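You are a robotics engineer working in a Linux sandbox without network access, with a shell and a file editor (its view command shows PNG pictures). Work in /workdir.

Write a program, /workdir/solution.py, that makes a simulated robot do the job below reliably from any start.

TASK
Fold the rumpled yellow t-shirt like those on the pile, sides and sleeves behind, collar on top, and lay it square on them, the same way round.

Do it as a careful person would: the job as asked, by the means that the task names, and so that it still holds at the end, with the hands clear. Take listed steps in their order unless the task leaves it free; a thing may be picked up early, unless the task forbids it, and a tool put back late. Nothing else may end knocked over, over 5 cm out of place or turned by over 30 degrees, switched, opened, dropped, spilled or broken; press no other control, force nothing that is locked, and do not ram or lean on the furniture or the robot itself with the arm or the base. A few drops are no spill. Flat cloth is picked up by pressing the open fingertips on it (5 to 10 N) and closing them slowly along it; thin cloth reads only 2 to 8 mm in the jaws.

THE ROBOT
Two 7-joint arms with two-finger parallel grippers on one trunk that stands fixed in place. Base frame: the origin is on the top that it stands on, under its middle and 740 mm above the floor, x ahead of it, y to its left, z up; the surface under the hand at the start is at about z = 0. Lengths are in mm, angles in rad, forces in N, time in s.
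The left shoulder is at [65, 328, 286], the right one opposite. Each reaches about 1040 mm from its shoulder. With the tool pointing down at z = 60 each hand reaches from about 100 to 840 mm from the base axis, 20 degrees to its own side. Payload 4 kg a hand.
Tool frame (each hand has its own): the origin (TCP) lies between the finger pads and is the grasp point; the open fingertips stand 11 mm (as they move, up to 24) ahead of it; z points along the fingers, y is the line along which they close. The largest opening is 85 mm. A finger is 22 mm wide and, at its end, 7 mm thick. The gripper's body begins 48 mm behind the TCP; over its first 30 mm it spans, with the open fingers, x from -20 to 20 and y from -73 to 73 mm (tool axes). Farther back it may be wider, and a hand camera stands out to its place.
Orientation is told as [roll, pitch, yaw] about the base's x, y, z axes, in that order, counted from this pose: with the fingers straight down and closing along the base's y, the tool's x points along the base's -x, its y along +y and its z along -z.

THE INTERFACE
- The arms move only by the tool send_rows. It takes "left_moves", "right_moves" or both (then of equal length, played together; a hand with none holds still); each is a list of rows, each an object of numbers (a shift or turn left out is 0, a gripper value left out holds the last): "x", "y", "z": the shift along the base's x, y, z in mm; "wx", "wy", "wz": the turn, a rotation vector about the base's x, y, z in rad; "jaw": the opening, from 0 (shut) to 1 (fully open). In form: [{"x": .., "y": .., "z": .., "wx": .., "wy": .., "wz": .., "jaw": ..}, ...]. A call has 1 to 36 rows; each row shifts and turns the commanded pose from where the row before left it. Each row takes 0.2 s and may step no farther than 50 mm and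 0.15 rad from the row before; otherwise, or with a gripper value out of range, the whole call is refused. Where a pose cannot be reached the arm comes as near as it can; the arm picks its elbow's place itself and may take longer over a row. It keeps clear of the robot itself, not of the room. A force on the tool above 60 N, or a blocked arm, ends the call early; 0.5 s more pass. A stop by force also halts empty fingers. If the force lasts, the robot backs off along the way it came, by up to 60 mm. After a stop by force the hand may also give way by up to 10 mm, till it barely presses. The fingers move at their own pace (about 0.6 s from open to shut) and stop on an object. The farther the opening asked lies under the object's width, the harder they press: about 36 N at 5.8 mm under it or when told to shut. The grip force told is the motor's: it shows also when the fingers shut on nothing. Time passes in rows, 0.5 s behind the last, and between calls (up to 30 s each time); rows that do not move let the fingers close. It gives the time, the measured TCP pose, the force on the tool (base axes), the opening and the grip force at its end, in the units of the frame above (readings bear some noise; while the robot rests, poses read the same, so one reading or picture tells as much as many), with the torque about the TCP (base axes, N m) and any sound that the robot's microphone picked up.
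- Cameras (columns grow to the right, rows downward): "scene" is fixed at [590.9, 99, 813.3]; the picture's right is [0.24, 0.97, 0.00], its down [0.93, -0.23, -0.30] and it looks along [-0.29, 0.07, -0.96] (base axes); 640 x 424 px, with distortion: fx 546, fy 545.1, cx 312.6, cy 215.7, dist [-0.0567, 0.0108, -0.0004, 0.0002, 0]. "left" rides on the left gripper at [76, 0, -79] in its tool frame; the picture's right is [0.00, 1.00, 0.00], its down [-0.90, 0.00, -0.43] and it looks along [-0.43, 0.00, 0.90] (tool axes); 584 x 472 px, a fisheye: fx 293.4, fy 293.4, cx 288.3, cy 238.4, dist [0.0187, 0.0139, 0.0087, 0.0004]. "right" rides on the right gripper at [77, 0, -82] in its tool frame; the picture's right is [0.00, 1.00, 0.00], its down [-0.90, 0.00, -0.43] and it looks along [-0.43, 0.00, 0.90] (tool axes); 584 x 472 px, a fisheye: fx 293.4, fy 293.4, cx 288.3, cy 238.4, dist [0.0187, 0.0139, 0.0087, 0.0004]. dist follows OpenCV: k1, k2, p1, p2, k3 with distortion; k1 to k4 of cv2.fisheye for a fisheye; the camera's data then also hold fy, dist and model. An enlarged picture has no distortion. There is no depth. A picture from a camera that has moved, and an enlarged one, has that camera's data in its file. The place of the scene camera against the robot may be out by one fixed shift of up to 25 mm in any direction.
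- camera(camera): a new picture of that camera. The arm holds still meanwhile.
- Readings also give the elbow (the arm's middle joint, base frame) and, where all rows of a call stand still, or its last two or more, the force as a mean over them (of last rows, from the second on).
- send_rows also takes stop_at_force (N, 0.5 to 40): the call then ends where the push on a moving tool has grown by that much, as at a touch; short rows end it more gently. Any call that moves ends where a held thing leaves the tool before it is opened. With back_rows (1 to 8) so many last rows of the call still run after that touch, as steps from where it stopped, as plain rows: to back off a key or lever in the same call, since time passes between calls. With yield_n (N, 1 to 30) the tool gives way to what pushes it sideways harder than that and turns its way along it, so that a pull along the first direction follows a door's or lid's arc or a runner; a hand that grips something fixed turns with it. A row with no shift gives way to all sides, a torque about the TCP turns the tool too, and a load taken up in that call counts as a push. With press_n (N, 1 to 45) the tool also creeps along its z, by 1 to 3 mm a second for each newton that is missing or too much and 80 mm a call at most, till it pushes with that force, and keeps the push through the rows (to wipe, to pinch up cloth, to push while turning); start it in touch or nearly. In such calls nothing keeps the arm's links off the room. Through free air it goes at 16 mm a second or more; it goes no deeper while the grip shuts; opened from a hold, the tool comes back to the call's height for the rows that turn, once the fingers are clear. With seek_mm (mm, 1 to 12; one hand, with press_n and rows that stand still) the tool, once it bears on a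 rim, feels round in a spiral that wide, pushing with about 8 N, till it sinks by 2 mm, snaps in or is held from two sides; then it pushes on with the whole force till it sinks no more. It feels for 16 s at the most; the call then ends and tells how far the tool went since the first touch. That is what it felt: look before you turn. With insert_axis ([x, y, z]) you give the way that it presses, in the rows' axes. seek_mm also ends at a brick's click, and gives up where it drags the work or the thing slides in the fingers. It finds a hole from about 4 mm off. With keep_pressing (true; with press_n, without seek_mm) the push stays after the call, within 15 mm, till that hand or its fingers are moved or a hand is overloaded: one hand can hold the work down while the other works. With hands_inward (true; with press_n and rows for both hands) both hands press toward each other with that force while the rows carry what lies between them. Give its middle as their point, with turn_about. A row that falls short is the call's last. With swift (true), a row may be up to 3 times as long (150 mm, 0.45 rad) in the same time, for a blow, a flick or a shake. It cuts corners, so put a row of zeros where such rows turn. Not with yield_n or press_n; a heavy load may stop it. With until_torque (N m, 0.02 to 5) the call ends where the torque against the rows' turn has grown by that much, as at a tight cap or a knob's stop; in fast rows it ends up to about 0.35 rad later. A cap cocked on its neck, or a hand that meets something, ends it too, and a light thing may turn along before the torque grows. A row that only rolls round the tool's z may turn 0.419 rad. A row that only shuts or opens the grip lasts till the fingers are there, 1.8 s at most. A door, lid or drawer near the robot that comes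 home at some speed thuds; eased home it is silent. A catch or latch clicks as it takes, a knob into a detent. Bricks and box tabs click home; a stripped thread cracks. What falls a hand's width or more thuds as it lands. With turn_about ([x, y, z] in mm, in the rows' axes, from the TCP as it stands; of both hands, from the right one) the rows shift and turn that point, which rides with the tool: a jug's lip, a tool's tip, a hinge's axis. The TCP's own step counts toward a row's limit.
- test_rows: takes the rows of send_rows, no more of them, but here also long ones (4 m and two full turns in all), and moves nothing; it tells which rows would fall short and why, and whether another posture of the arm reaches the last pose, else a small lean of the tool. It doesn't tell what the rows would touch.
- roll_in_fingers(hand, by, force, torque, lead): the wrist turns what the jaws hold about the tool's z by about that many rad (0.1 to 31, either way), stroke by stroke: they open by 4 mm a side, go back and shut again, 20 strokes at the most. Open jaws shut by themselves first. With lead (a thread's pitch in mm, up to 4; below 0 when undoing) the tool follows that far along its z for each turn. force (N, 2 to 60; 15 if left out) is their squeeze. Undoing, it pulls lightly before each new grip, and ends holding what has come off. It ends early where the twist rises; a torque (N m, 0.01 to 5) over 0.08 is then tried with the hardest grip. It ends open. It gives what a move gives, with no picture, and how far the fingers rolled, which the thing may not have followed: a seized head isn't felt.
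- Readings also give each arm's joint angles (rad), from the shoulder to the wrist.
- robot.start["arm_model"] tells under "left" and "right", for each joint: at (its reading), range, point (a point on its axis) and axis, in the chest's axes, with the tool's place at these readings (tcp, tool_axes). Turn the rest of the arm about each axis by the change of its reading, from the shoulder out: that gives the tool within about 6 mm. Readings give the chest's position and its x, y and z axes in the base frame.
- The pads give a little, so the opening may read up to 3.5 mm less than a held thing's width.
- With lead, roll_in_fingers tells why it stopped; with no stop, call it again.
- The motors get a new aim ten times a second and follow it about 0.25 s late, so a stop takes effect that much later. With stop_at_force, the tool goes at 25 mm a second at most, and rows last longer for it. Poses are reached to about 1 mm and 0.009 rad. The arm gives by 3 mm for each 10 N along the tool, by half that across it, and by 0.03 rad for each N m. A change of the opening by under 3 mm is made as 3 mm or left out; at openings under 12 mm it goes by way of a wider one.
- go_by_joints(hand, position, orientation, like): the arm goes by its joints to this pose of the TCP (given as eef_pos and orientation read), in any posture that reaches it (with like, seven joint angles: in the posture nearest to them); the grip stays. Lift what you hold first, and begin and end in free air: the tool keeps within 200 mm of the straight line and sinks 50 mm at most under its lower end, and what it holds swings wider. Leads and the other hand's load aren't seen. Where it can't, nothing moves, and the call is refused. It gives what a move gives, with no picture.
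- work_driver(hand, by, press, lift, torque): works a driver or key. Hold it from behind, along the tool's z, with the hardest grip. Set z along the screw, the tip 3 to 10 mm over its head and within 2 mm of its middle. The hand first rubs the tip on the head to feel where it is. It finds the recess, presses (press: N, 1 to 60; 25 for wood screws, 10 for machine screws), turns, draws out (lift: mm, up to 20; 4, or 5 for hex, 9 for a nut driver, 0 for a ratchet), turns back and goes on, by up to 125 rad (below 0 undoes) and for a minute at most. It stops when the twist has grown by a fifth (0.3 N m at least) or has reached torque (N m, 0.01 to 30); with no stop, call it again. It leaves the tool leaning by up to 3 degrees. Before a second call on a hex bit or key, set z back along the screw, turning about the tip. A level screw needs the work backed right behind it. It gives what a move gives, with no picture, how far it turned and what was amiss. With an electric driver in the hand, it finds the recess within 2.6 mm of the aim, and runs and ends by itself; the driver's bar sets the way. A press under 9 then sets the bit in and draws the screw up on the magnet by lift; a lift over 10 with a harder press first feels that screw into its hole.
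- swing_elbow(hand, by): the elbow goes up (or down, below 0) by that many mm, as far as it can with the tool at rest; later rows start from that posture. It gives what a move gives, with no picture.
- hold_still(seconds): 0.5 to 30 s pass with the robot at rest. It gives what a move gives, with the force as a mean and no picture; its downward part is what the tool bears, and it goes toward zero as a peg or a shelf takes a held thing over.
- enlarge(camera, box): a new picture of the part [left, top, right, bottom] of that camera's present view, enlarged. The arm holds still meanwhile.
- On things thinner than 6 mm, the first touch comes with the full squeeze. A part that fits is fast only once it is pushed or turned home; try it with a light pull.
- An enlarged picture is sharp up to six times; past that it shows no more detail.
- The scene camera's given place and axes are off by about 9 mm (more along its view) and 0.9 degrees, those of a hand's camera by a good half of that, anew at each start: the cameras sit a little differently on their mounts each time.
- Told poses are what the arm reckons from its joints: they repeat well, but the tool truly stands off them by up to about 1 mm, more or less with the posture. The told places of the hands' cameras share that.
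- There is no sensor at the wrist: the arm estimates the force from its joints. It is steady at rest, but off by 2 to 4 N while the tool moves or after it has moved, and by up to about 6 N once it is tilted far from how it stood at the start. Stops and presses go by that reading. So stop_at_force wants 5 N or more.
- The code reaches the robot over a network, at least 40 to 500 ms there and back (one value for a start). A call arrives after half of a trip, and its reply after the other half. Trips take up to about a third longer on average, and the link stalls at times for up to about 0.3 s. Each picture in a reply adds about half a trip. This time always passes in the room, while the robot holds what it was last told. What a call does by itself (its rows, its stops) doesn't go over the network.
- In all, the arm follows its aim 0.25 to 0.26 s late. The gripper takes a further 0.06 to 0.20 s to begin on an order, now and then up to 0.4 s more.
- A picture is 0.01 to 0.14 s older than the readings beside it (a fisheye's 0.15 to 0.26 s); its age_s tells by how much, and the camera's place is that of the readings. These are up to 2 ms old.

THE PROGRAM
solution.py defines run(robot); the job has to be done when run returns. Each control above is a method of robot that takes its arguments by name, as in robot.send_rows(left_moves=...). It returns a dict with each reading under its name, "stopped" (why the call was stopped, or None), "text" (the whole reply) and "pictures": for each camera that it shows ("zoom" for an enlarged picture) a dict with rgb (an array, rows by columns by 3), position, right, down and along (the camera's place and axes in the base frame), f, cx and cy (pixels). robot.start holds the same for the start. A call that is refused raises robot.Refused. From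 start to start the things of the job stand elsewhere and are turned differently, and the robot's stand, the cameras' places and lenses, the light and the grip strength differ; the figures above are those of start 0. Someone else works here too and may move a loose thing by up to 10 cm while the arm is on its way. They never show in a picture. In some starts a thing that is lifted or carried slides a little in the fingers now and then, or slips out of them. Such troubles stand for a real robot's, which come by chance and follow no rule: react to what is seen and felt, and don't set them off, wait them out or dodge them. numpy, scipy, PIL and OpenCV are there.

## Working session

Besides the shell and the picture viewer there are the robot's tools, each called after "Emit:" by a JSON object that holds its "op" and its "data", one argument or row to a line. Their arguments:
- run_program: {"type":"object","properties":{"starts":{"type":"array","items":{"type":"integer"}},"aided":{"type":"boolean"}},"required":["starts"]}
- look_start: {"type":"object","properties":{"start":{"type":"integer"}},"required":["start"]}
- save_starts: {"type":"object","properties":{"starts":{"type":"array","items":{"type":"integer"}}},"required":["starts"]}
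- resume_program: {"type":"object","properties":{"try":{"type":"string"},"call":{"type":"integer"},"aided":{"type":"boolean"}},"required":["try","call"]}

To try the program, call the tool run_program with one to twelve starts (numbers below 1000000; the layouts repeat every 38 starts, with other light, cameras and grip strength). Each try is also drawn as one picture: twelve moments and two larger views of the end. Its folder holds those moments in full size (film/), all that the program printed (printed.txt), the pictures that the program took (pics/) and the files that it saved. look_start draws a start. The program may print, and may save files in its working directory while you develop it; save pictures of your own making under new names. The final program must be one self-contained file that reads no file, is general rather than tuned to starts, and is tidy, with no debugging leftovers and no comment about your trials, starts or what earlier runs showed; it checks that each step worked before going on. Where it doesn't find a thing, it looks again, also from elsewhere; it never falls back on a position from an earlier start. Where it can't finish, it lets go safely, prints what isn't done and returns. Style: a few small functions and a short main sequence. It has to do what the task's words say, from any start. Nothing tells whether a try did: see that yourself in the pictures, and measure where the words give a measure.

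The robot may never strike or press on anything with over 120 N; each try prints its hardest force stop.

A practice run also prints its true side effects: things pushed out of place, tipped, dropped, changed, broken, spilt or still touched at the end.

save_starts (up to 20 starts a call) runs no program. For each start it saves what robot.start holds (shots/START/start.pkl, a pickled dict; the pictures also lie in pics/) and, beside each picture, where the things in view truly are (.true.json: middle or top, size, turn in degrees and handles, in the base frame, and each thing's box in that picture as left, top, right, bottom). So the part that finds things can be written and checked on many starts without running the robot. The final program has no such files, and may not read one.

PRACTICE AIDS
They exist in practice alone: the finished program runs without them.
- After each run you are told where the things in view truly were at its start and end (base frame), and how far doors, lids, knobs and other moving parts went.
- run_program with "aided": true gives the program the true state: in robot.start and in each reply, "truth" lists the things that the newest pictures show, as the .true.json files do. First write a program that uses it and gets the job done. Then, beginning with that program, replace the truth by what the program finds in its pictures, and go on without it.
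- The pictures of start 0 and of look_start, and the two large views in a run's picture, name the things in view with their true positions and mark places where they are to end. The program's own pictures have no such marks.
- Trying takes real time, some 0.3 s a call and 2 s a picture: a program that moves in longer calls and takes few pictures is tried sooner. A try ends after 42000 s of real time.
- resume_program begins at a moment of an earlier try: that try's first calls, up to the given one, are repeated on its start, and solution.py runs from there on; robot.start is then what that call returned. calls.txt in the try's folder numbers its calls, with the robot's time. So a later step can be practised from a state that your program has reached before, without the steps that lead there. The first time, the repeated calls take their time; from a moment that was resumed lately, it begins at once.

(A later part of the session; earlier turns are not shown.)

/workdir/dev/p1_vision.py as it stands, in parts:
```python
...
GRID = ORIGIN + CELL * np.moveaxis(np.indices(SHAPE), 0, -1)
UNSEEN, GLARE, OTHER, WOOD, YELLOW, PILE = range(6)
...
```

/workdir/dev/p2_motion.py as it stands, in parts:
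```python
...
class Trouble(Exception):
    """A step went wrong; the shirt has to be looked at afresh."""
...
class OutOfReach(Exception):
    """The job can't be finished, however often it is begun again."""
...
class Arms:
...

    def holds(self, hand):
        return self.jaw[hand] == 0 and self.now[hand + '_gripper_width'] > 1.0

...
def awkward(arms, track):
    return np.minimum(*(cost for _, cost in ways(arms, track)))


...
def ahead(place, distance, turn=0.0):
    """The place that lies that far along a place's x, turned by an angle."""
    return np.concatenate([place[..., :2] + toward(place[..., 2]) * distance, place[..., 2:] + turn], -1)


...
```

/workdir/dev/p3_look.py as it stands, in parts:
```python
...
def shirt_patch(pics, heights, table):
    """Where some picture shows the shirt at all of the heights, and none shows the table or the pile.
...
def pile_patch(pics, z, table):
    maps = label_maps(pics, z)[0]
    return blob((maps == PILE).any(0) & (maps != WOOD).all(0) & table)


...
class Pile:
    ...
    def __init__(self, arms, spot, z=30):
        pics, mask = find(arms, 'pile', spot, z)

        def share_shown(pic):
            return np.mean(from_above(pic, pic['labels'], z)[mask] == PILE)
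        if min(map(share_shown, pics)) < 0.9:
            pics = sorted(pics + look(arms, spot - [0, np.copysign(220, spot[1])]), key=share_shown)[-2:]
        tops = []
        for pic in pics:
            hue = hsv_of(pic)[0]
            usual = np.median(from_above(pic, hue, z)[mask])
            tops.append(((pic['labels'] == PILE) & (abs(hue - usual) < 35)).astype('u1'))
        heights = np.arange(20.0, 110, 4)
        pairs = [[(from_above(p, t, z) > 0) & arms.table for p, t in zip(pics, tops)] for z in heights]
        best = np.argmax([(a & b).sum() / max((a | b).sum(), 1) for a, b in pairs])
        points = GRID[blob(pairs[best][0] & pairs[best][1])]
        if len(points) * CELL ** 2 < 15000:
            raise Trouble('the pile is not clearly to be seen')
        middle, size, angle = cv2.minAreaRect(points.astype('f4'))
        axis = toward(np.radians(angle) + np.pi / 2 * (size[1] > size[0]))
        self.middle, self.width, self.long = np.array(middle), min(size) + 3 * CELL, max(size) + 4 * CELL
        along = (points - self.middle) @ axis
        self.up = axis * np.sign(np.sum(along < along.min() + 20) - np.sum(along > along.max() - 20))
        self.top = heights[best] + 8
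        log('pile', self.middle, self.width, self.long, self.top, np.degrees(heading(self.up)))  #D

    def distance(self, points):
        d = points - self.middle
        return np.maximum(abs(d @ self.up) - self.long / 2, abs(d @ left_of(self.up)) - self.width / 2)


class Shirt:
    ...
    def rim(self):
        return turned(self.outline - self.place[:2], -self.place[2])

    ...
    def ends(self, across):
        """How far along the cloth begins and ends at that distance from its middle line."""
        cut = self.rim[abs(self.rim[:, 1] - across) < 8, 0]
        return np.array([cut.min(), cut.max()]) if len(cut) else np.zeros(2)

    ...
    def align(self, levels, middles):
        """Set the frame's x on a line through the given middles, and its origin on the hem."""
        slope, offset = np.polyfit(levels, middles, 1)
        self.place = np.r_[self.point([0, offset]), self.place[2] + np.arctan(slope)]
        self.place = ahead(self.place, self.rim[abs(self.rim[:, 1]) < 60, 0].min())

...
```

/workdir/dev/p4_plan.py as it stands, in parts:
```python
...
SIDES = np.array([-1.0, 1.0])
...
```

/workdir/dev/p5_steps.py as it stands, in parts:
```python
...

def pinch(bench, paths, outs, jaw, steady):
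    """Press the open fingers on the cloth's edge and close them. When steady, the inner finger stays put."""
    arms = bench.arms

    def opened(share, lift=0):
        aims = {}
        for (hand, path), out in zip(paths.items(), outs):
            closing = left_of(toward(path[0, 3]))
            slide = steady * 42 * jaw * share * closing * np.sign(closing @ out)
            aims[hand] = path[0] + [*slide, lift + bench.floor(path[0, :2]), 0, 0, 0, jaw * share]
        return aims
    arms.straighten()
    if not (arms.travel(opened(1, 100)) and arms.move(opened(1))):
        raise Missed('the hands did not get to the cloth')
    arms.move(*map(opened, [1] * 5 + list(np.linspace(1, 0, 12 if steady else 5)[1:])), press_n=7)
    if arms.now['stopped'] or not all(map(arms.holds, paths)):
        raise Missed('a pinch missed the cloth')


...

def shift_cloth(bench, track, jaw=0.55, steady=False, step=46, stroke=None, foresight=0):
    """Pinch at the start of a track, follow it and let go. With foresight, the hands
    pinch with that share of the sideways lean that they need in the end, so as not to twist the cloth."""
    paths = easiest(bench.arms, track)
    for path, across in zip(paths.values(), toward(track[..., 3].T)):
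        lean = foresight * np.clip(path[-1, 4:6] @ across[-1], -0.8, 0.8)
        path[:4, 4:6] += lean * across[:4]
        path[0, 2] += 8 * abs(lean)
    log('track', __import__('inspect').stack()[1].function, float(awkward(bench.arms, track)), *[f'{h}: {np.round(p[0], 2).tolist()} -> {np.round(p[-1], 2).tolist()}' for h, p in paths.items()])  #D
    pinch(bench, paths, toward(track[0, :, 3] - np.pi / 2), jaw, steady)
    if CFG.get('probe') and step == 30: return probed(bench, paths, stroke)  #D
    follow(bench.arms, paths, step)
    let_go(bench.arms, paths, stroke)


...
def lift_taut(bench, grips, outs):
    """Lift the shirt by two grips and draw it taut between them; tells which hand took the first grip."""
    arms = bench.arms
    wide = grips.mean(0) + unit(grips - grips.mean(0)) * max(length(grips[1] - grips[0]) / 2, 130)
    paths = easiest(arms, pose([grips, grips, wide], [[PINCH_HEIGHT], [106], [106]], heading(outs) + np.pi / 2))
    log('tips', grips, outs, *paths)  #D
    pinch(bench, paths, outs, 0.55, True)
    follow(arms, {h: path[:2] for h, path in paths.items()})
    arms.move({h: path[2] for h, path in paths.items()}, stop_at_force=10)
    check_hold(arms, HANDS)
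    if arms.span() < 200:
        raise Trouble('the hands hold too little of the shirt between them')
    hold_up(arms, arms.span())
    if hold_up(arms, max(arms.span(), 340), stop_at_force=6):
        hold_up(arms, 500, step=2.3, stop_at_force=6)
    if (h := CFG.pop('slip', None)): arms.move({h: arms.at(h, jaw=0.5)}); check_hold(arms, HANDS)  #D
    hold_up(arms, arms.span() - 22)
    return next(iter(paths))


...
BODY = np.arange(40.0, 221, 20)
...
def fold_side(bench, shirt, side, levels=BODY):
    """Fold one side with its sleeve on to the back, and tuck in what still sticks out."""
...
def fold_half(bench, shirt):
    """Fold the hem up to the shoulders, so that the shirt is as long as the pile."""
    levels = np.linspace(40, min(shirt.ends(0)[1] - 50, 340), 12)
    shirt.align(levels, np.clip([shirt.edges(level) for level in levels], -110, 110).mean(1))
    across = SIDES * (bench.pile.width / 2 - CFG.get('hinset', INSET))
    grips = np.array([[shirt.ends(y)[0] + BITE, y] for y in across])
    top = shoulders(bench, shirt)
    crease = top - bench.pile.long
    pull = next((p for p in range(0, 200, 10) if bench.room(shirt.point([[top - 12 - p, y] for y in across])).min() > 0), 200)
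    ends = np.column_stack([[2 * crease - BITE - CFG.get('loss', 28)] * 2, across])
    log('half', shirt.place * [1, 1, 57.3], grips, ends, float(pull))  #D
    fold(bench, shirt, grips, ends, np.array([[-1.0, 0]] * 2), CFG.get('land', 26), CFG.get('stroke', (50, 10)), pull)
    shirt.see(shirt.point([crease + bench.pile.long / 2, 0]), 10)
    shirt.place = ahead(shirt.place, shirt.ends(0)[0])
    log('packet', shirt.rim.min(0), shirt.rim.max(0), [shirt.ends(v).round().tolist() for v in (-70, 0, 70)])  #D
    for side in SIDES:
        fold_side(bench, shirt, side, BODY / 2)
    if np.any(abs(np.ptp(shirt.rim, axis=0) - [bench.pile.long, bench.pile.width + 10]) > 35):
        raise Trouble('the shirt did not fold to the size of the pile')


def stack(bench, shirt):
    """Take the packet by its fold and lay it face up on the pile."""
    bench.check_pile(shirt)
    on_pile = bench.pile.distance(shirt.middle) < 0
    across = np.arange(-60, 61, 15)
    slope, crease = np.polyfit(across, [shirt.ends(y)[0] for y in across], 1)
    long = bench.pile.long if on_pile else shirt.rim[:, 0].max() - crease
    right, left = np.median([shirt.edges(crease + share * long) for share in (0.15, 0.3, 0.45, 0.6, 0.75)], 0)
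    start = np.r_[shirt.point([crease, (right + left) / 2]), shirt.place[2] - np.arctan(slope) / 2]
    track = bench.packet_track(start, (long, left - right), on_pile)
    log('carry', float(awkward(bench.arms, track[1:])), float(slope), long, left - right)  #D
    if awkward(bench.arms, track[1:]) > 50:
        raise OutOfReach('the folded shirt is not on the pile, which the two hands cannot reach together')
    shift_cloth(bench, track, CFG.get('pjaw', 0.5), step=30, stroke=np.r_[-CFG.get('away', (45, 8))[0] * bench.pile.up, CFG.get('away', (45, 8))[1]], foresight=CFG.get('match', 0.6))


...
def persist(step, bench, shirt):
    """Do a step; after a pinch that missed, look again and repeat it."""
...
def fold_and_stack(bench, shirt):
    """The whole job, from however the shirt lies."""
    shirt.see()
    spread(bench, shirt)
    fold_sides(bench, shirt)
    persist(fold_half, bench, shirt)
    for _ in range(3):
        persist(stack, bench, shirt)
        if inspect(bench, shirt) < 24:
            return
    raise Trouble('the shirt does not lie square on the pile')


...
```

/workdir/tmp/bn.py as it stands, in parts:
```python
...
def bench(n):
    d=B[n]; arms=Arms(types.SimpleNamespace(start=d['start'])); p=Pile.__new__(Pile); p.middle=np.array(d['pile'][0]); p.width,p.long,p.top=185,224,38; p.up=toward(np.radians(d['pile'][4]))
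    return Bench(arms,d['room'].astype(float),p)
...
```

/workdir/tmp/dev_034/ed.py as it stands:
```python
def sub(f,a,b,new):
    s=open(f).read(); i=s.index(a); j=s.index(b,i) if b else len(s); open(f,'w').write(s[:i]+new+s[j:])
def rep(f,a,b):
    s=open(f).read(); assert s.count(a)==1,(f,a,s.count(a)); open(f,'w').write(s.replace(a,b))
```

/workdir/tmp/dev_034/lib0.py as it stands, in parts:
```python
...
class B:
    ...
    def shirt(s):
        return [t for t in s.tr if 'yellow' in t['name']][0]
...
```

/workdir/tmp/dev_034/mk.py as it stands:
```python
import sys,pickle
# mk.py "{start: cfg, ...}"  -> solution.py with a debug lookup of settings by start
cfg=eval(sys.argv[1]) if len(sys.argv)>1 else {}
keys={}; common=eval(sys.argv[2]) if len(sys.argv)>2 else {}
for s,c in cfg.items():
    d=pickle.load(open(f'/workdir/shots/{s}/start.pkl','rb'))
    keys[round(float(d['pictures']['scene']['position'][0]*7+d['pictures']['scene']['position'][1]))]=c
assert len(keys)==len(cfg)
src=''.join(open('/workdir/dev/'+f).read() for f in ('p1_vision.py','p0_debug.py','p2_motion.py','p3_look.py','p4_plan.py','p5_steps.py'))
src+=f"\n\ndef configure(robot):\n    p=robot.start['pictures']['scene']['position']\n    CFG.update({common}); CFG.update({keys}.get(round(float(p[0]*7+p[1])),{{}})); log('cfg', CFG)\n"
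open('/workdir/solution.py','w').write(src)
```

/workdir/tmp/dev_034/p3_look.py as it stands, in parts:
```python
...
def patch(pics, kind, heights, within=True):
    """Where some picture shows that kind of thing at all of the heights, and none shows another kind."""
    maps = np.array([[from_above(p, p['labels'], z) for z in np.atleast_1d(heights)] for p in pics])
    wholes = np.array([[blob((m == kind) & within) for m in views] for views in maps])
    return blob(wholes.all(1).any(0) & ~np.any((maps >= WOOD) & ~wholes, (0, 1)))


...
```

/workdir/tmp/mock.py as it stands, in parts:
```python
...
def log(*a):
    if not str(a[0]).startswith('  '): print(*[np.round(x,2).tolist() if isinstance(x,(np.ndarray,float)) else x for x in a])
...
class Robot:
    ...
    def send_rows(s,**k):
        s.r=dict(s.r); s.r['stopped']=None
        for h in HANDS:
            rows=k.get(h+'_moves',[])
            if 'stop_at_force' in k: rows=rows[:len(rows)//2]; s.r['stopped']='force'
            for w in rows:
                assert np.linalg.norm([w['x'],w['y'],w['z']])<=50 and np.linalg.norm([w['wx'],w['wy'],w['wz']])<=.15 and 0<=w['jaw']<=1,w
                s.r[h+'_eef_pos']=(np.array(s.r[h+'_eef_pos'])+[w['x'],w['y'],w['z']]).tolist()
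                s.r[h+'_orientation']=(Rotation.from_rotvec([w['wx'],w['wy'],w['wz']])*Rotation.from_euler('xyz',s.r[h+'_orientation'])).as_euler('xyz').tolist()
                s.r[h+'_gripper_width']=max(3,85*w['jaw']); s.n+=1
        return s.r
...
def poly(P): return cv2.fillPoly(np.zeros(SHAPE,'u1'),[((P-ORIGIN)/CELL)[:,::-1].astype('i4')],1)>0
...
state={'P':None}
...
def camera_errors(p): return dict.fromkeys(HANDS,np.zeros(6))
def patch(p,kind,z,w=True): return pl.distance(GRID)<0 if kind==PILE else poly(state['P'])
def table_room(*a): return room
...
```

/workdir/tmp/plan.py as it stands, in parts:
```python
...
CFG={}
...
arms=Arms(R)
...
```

View /workdir/tmp/v.png

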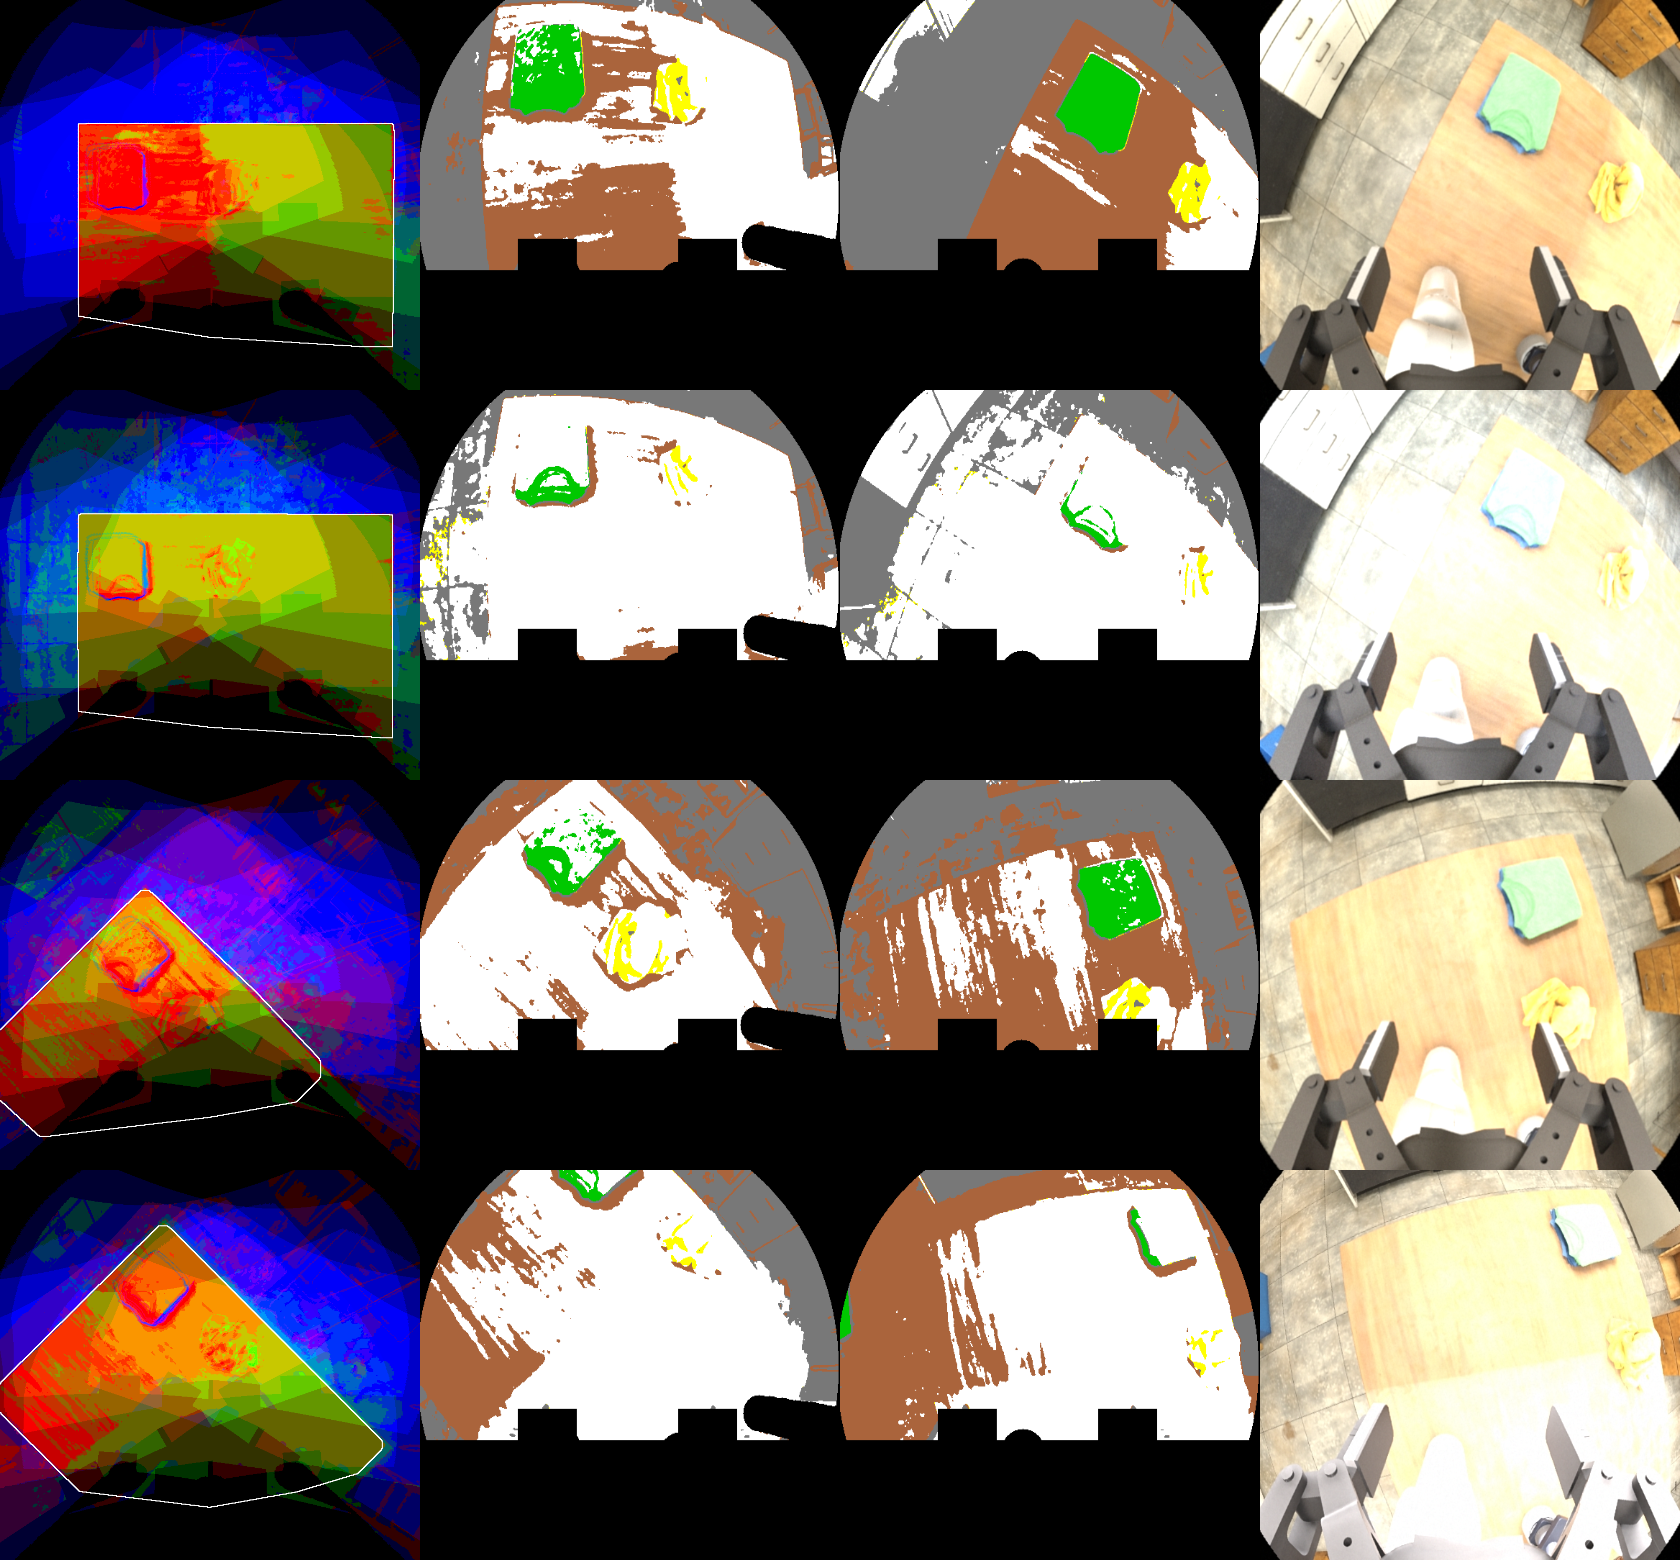

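```bash
cd /workdir/dev; cat > /tmp/e.py <<'EOF'
from ed import *
rep('p3_look.py',"if min(map(share_shown, pics)) < 0.9:","if min(map(share_shown, pics)) < 0.85:")
f='p5_steps.py'
rep(f,"def pinch(bench, paths, outs, jaw, steady):","def pinch(bench, paths, outs, jaw=0.55, steady=False, thickness=1.0):")
rep(f,"    if arms.now['stopped'] or not all(map(arms.holds, paths)):","    if arms.now['stopped'] or not all(arms.holds(hand, thickness) for hand in paths):")
rep(f,"def shift_cloth(bench, track, jaw=0.55, steady=False, step=46, stroke=None, foresight=0):","def shift_cloth(bench, track, step=46, stroke=None, foresight=0, **pinching):")
rep(f,"np.pi / 2), jaw, steady)","np.pi / 2), **pinching)")
rep(f,"pinch(bench, paths, outs, 0.55, True)","pinch(bench, paths, outs, steady=True)")
rep(f,"shift_cloth(bench, track, CFG.get('pjaw', 0.5), step=30,","shift_cloth(bench, track, jaw=0.5, thickness=3, step=30,")
rep('p2_motion.py',"""    def holds(self, hand):
        return self.jaw[hand] == 0 and self.now[hand + '_gripper_width'] > 1.0""","""    def holds(self, hand, thickness=1.0):
        return self.jaw[hand] == 0 and self.now[hand + '_gripper_width'] > thickness""")
sub(f,"    shirt.place = ahead(shirt.place, shirt.ends(0)[0])\n    log('packet'","def stack(",'''    shirt.place = ahead(shirt.place, shirt.ends(0)[0])


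def tidy(bench, shirt):
    """Tuck in what sticks out at the packet's sides; a packet of even width may only have shifted."""
    edges = np.array([shirt.edges(level) for level in 0.75 * BODY])
    log('packet', shirt.place * [1, 1, 57.3], shirt.rim.min(0), shirt.rim.max(0), edges.T.round())  #D
    if np.ptp(edges, axis=1).max() < bench.pile.width + 22:
        shirt.align(0.75 * BODY, edges.mean(1))
    log('packet', shirt.place * [1, 1, 57.3], shirt.rim.min(0), shirt.rim.max(0), [shirt.ends(v).round().tolist() for v in (-70, 0, 70)])  #D
    for side in SIDES:
        fold_side(bench, shirt, side, BODY / 2)
    if np.any(abs(np.ptp(shirt.rim, axis=0) - [bench.pile.long, bench.pile.width + 10]) > 35):
        raise Trouble('the shirt did not fold to the size of the pile')


''')
rep(f,"    persist(fold_half, bench, shirt)\n","    persist(fold_half, bench, shirt)\n    tidy(bench, shirt)\n")
rep(f,"""    if awkward(bench.arms, track[1:]) > 50:
        raise OutOfReach('the folded shirt is not on the pile, which the two hands cannot reach together')""","""    if awkward(bench.arms, track[1:]) > 50:
        track = track.mean(1, keepdims=True)
    if awkward(bench.arms, track[1:]) > 50:
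        raise OutOfReach('the folded shirt is not on the pile, which is out of reach')""")
EOF
python3 - < /tmp/e.py; cd ../tmp; python3 - <<'EOF'
s=open('mock.py').read()
s=s.replace("def patch(p,kind,z,w=True): return pl.distance(GRID)<0 if kind==PILE else poly(state['P'])","def pile_patch(*a): return pl.distance(GRID)<0\ndef shirt_patch(*a): return poly(state['P'])")
s=s.replace("if 'stop_at_force' in k: rows","if 'stop_at_force' in k and len(rows)>5: rows")
open('mock.py','w').write(s)
EOF
python3 mock.py 24 2>&1 | cut -c1-220 | tail -12; python3 mock.py 5 2>&1 | cut -c1-220 | tail -5; cd ../dev; python3 mk.py "{306:dict(slip='left'),309:dict(slip='right'),312:dict(slip='right'),320:dict(scramble=0)}" "dict(tries=10,rounds=2)"
```

```text
packet [468.17, -132.74, -140.5] [-0.17, -92.89] [222.03, 93.35] [[-0.0, 219.0], [1.0, 209.0], [1.0, 218.0]]
carry 116.17 0.01 221.38 185.03
track stack 1.95 right: [456.83, -142.01, 8.35, 2.25, 0.26, -0.33, 0.0] -> [960.0, -280.69, 66.0, 3.14, 0.7, 0.64, 0.0]
MISSED
carry 116.17 0.01 221.38 185.03
track stack 1.95 right: [456.83, -142.01, 8.35, 2.25, 0.26, -0.33, 0.0] -> [960.0, -280.69, 66.0, 3.14, 0.7, 0.64, 0.0]
MISSED
carry 116.17 0.01 221.38 185.03
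track stack 1.95 right: [456.83, -142.01, 8.35, 2.25, 0.26, -0.33, 0.0] -> [960.0, -280.69, 66.0, 3.14, 0.7, 0.64, 0.0]
TROUBLE a pinch missed the cloth
Not done: a pinch missed the cloth
rows 12472
tips [[369.46, 8.07], [506.49, 59.19]] [[-1.0, -0.0], [1.0, 0.03]] right left
TROUBLE the hands hold too little of the shirt between them
TROUBLE the shirt does not come to lie flat
Not done: the shirt does not come to lie flat
rows 15908
```

```bash
cd /workdir; wc -l solution.py dev/*.py; grep -n "CFG" solution.py | head -20
```

```text
  1252 solution.py
     4 dev/callno.py
    24 dev/e10.py
    24 dev/e11.py
    26 dev/e2.py
    38 dev/e3.py
   143 dev/e4.py
   160 dev/e5.py
    42 dev/e6.py
   160 dev/e7.py
   247 dev/e8.py
   123 dev/e9.py
     4 dev/ed.py
    74 dev/lib0.py
    11 dev/mk.py
    14 dev/mont.py
    54 dev/p0_debug.py
   169 dev/p1_vision.py
   315 dev/p2_motion.py
   168 dev/p3_look.py
   109 dev/p4_plan.py
   432 dev/p5_steps.py
    11 dev/rs.py
  3604 total
171:_T0 = _time.time(); _N = [0]; _E = [0]; CFG = {}  #D
204:    CFG.update(VARIANTS[variant(robot) % len(VARIANTS)]); log('cfg', CFG)  #D
206:    R = CFG['resume']; robot.start.update(R['start']); arms = Arms(robot)  #D
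216:    if CFG['probe'] > 1: [cv2.imwrite(f'q{_N[0]:02d}_{tag}_{h}.png', arms.robot.camera(camera=h)['pictures'][h]['rgb'][..., ::-1]) for h in HANDS]  #D
415:        if max(abs(self.now[h + '_joint angles'][2]) for h in HANDS) > CFG.get('drift', 0.5):
513:                -CFG.get('fold_lean', 0.4) * t[..., None] * unit(way))
536:    lean, bow, drag = CFG.get('lean', 0.6), CFG.get('bow', 28), CFG.get('drag', 2)
538:            [0.6 * hang, floor + 0.6 * hang + bow, lean], [28, floor + 20 + bow, lean], [0, floor + CFG.get('high', 24), lean]]
782:        run = CFG.get('run', 0.5) * self.long
789:                        shirt_lay(self.long - 6, self.long - 6, CFG.get('tilt', 0.2)))
794:        tab, depth = CFG.get('tab', TAB), CFG.get('depth', 14)
796:        end = ahead(np.r_[self.pile.middle, heading(-self.pile.up)], long / 2 - tab + CFG.get('shift', 22))
885:    if CFG.get('probe') and step == 30: return probed(bench, paths, stroke)  #D
900:    free = bench.clear(shirt.outline) & (beyond > CFG.get('least', 11)) & (along > 28)
959:    if (h := CFG.pop('slip', None)): arms.move({h: arms.at(h, jaw=0.5)}); check_hold(arms, HANDS)  #D
1001:    track = bench.hem_track(frame_between(grips), bench.site, length(grips[1] - grips[0]) + CFG.get('taut', 4))
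1035:    for attempt in range(CFG.get('tries', 12)):
1037:            if attempt == CFG.get('scramble'): open_out(bench, shirt, *far_corners(bench, shirt, True)); continue  #D
1066:        track[2, :, 0] -= CFG.get('slack', 15)
1075:    line, other = bench.pile.width / 2 + CFG.get('line', 2), int(side < 0)
```

```bash
cd /workdir/dev; cat p1_vision.py
```

```text
"""Fold the rumpled yellow t-shirt like those on the pile and lay it on them."""
from contextlib import suppress
from itertools import combinations

import cv2
import numpy as np
from scipy import ndimage
from scipy.optimize import least_squares
from scipy.spatial.transform import Rotation

HANDS = ('left', 'right')
CELL, ORIGIN, SHAPE = 2.0, np.array([-260.0, -800.0]), (740, 800)
GRID = ORIGIN + CELL * np.moveaxis(np.indices(SHAPE), 0, -1)
UNSEEN, GLARE, OTHER, WOOD, YELLOW, PILE = range(6)
AXES, LEVER = ('right', 'down', 'along'), 700


def unit(v):
    return v / (np.linalg.norm(v, axis=-1, keepdims=True) + 1e-9)


def heading(v):
    return np.arctan2(v[..., 1], v[..., 0])


def toward(angle):
    return np.stack([np.cos(angle), np.sin(angle)], -1)


def left_of(v):
    return np.stack([-v[..., 1], v[..., 0]], -1)


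def length(v):
    return np.linalg.norm(v, axis=-1)


def wrap(angle):
    return (angle + np.pi) % (2 * np.pi) - np.pi


def turned(v, angle):
    return v * np.cos(angle)[..., None] + left_of(v) * np.sin(angle)[..., None]


def excess(amount, scale):
    """A cost that is 0 up to a limit and 1 where the limit is passed by scale."""
    return (np.maximum(amount, 0) / scale) ** 2


# ---------------------------------------------------------------- pictures

def project(pic, points):
    """Pixel places of points in the base frame; negative where a point can't be seen."""
    d = points - pic['position']
    x, y, z = d @ pic['right'], d @ pic['down'], d @ pic['along']
    off_axis = np.arctan2(np.hypot(x, y), z)
    scale = off_axis * np.polyval([*pic['dist'][::-1], 1], off_axis ** 2) / (np.hypot(x, y) + 1e-9)
    seen = off_axis < 1.3
    u, v = pic['f'] * x * scale + pic['cx'], pic['fy'] * y * scale + pic['cy']
    return np.where(seen, u, -99).astype('f4'), np.where(seen, v, -99).astype('f4')


def from_above(pic, image, z, blend=cv2.INTER_NEAREST):
    """An image that goes with the picture, as a map of the level plane at height z."""
    return cv2.remap(image, *project(pic, np.dstack([GRID, np.full(SHAPE, z)])), blend)


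def corrected(pic, error):
    """The picture with its camera shifted (mm) and turned (mm at LEVER's end) along and about its own axes."""
    axes = np.array([pic[name] for name in AXES])
    shift, turn = error.reshape(2, 3) @ axes
    axes = Rotation.from_rotvec(turn / LEVER).apply(axes)
    return {**pic, 'position': pic['position'] + shift, **dict(zip(AXES, axes))}


def drift(pic, spot):
    """How a spot on the table's map moves with the errors of both cameras."""
    axes, ray = np.array([pic[name] for name in AXES]), np.r_[spot, 0] - pic['position']
    moves = np.vstack([axes, np.cross(axes, ray) / LEVER])
    return np.kron([pic['hand'] == h for h in HANDS], (moves - ray * moves[:, 2:] / ray[2]).T[:2])


def grain(pic):
    """A map of the table's grain, and where it lies bare all round."""
    view = np.log(from_above(pic, pic['rgb'].mean(-1, 'f4'), 0, cv2.INTER_LINEAR) + 10)
    bare = ndimage.minimum_filter(from_above(pic, pic['labels'], 0) == WOOD, 65, mode='constant')
    return cv2.GaussianBlur(view, (0, 0), 0.8) - cv2.GaussianBlur(view, (0, 0), 6), bare


def camera_errors(pics):
    """How each hand's camera sits off its told place, found by making the pictures agree on the table's grain."""
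    effects, gaps = [np.eye(12)], [np.zeros(12)]
    for (a, grain_a, bare_a), (b, grain_b, bare_b) in combinations([(pic, *grain(pic)) for pic in pics], 2):
        for cell in 30.0 * np.argwhere((bare_a & bare_b)[::30, ::30]):
            match = cv2.matchTemplate(cv2.getRectSubPix(grain_a, (91, 91), cell[::-1]),
                                      cv2.getRectSubPix(grain_b, (51, 51), cell[::-1]), cv2.TM_CCOEFF_NORMED)
            if match.max() > 0.5:
                gaps.append(CELL * (np.array(np.unravel_index(match.argmax(), match.shape)) - 20))
                effects.append(drift(b, ORIGIN + CELL * cell) - drift(a, ORIGIN + CELL * cell))
    effects, gaps = np.vstack(effects), np.hstack(gaps)
    errors = least_squares(lambda errors: effects @ errors - gaps, np.zeros(12), loss='soft_l1').x
    log('calib', len(gaps) // 2, errors, np.percentile(abs(effects @ errors - gaps), [50, 90]))  #D
    return dict(zip(HANDS, errors.reshape(2, 6)))


def hsv_of(pic):
    return cv2.split(cv2.cvtColor(cv2.GaussianBlur(pic['rgb'].astype('f4') / 255, (0, 0), 0.7), cv2.COLOR_RGB2HSV))


def label(pic):
    """Sort the pixels by colour. Colours count from the table's, which takes out a colour cast."""
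    hue, sat, val = hsv_of(pic)
    tint, level = hue + 25 * sat, sat + 0.6 * val
    woody = (hue > 15) & (tint < 52) & (sat > 0.2) & (sat < 0.56) & (level > 0.7)
    if woody.sum() < 500:
        return np.full(hue.shape, UNSEEN, 'u1')
    wood_hue, wood_sat, wood_val, wood_tint, wood_level = (np.median(a[woody]) for a in (hue, sat, val, tint, level))
    labels = np.full(hue.shape, OTHER, 'u1')
    labels[(abs(tint - wood_tint) < 11) & (level > wood_level - 0.19) & (sat < wood_sat + 0.2)] = WOOD
    labels[(hue > 85) & (hue < 250) & (sat > np.interp(val, [0.6, 0.9], [0.2, 0.12])) & (val > 0.2)] = PILE
    vivid = sat > np.interp(val, [0.15, 0.6, 0.85, 0.96], [0.55, 0.33, 0.22, 0.08])
    pale = (val > 1.03 * wood_val) & (hue > wood_hue + 12) & (hue < 100) & (sat > 0.05) & (sat < 0.3) & (hue + 200 * sat < 125)
    yellow = (tint > wood_tint + 9.5) & (hue > wood_hue + 4) & (hue < 72) & vivid
    labels[yellow] = YELLOW
    labels[pale & ~yellow | (val > 0.97) & (sat < np.where(yellow, 0.4, 0.12))] = GLARE
    rows, columns = np.indices(hue.shape)
    down, aside = (rows - pic['cy']) / pic['f'], abs(columns - pic['cx']) / pic['f']
    gripper = down > np.where(abs(aside - 0.38) < 0.14, 0.17, 0.3)
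    labels[gripper | (np.hypot(down, aside) > 1)] = UNSEEN
    return labels


def solid(mask):
    """A map without specks and holes."""
    return ndimage.binary_fill_holes(cv2.morphologyEx(mask.astype('u1'), cv2.MORPH_OPEN, np.ones((3, 3), 'u1')))


def blob(mask):
    """The largest solid patch of a map."""
    parts, _ = ndimage.label(solid(mask), np.ones((3, 3)))
    return parts == 1 + np.argmax(np.bincount(parts.ravel(), minlength=2)[1:])


def area(mask):
    return mask.sum() * CELL ** 2


def outline(mask):
    """The rim of a patch as points 2 mm apart, counter-clockwise."""
    rim = max(cv2.findContours(mask.astype('u1'), cv2.RETR_EXTERNAL, cv2.CHAIN_APPROX_NONE)[0], key=len)
    rim = ndimage.gaussian_filter1d(ORIGIN + CELL * rim[:, 0, ::-1], 1.0, axis=0, mode='wrap')
    if np.sum(left_of(rim) * np.roll(rim, -1, 0)) < 0:
        rim = rim[::-1]
    rim = np.vstack([rim, rim[:1]])
    run = np.r_[0, np.cumsum(length(np.diff(rim, axis=0)))]
    at = np.arange(0, run[-1], 2.0)
    return np.column_stack([np.interp(at, run, rim[:, i]) for i in (0, 1)])


def bends(rim, span=12):
    """For each point of a rim, how far it turns there (convex above 0) and the outward direction."""
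    before, after = unit(rim - np.roll(rim, span, 0)), unit(np.roll(rim, -span, 0) - rim)
    return wrap(heading(after) - heading(before)), -left_of(unit(before + after))


def corners(rim, least=0.6):
    turn, _ = bends(rim)
    return np.flatnonzero((turn == ndimage.maximum_filter1d(turn, 21, mode='wrap')) & (turn > least))
```

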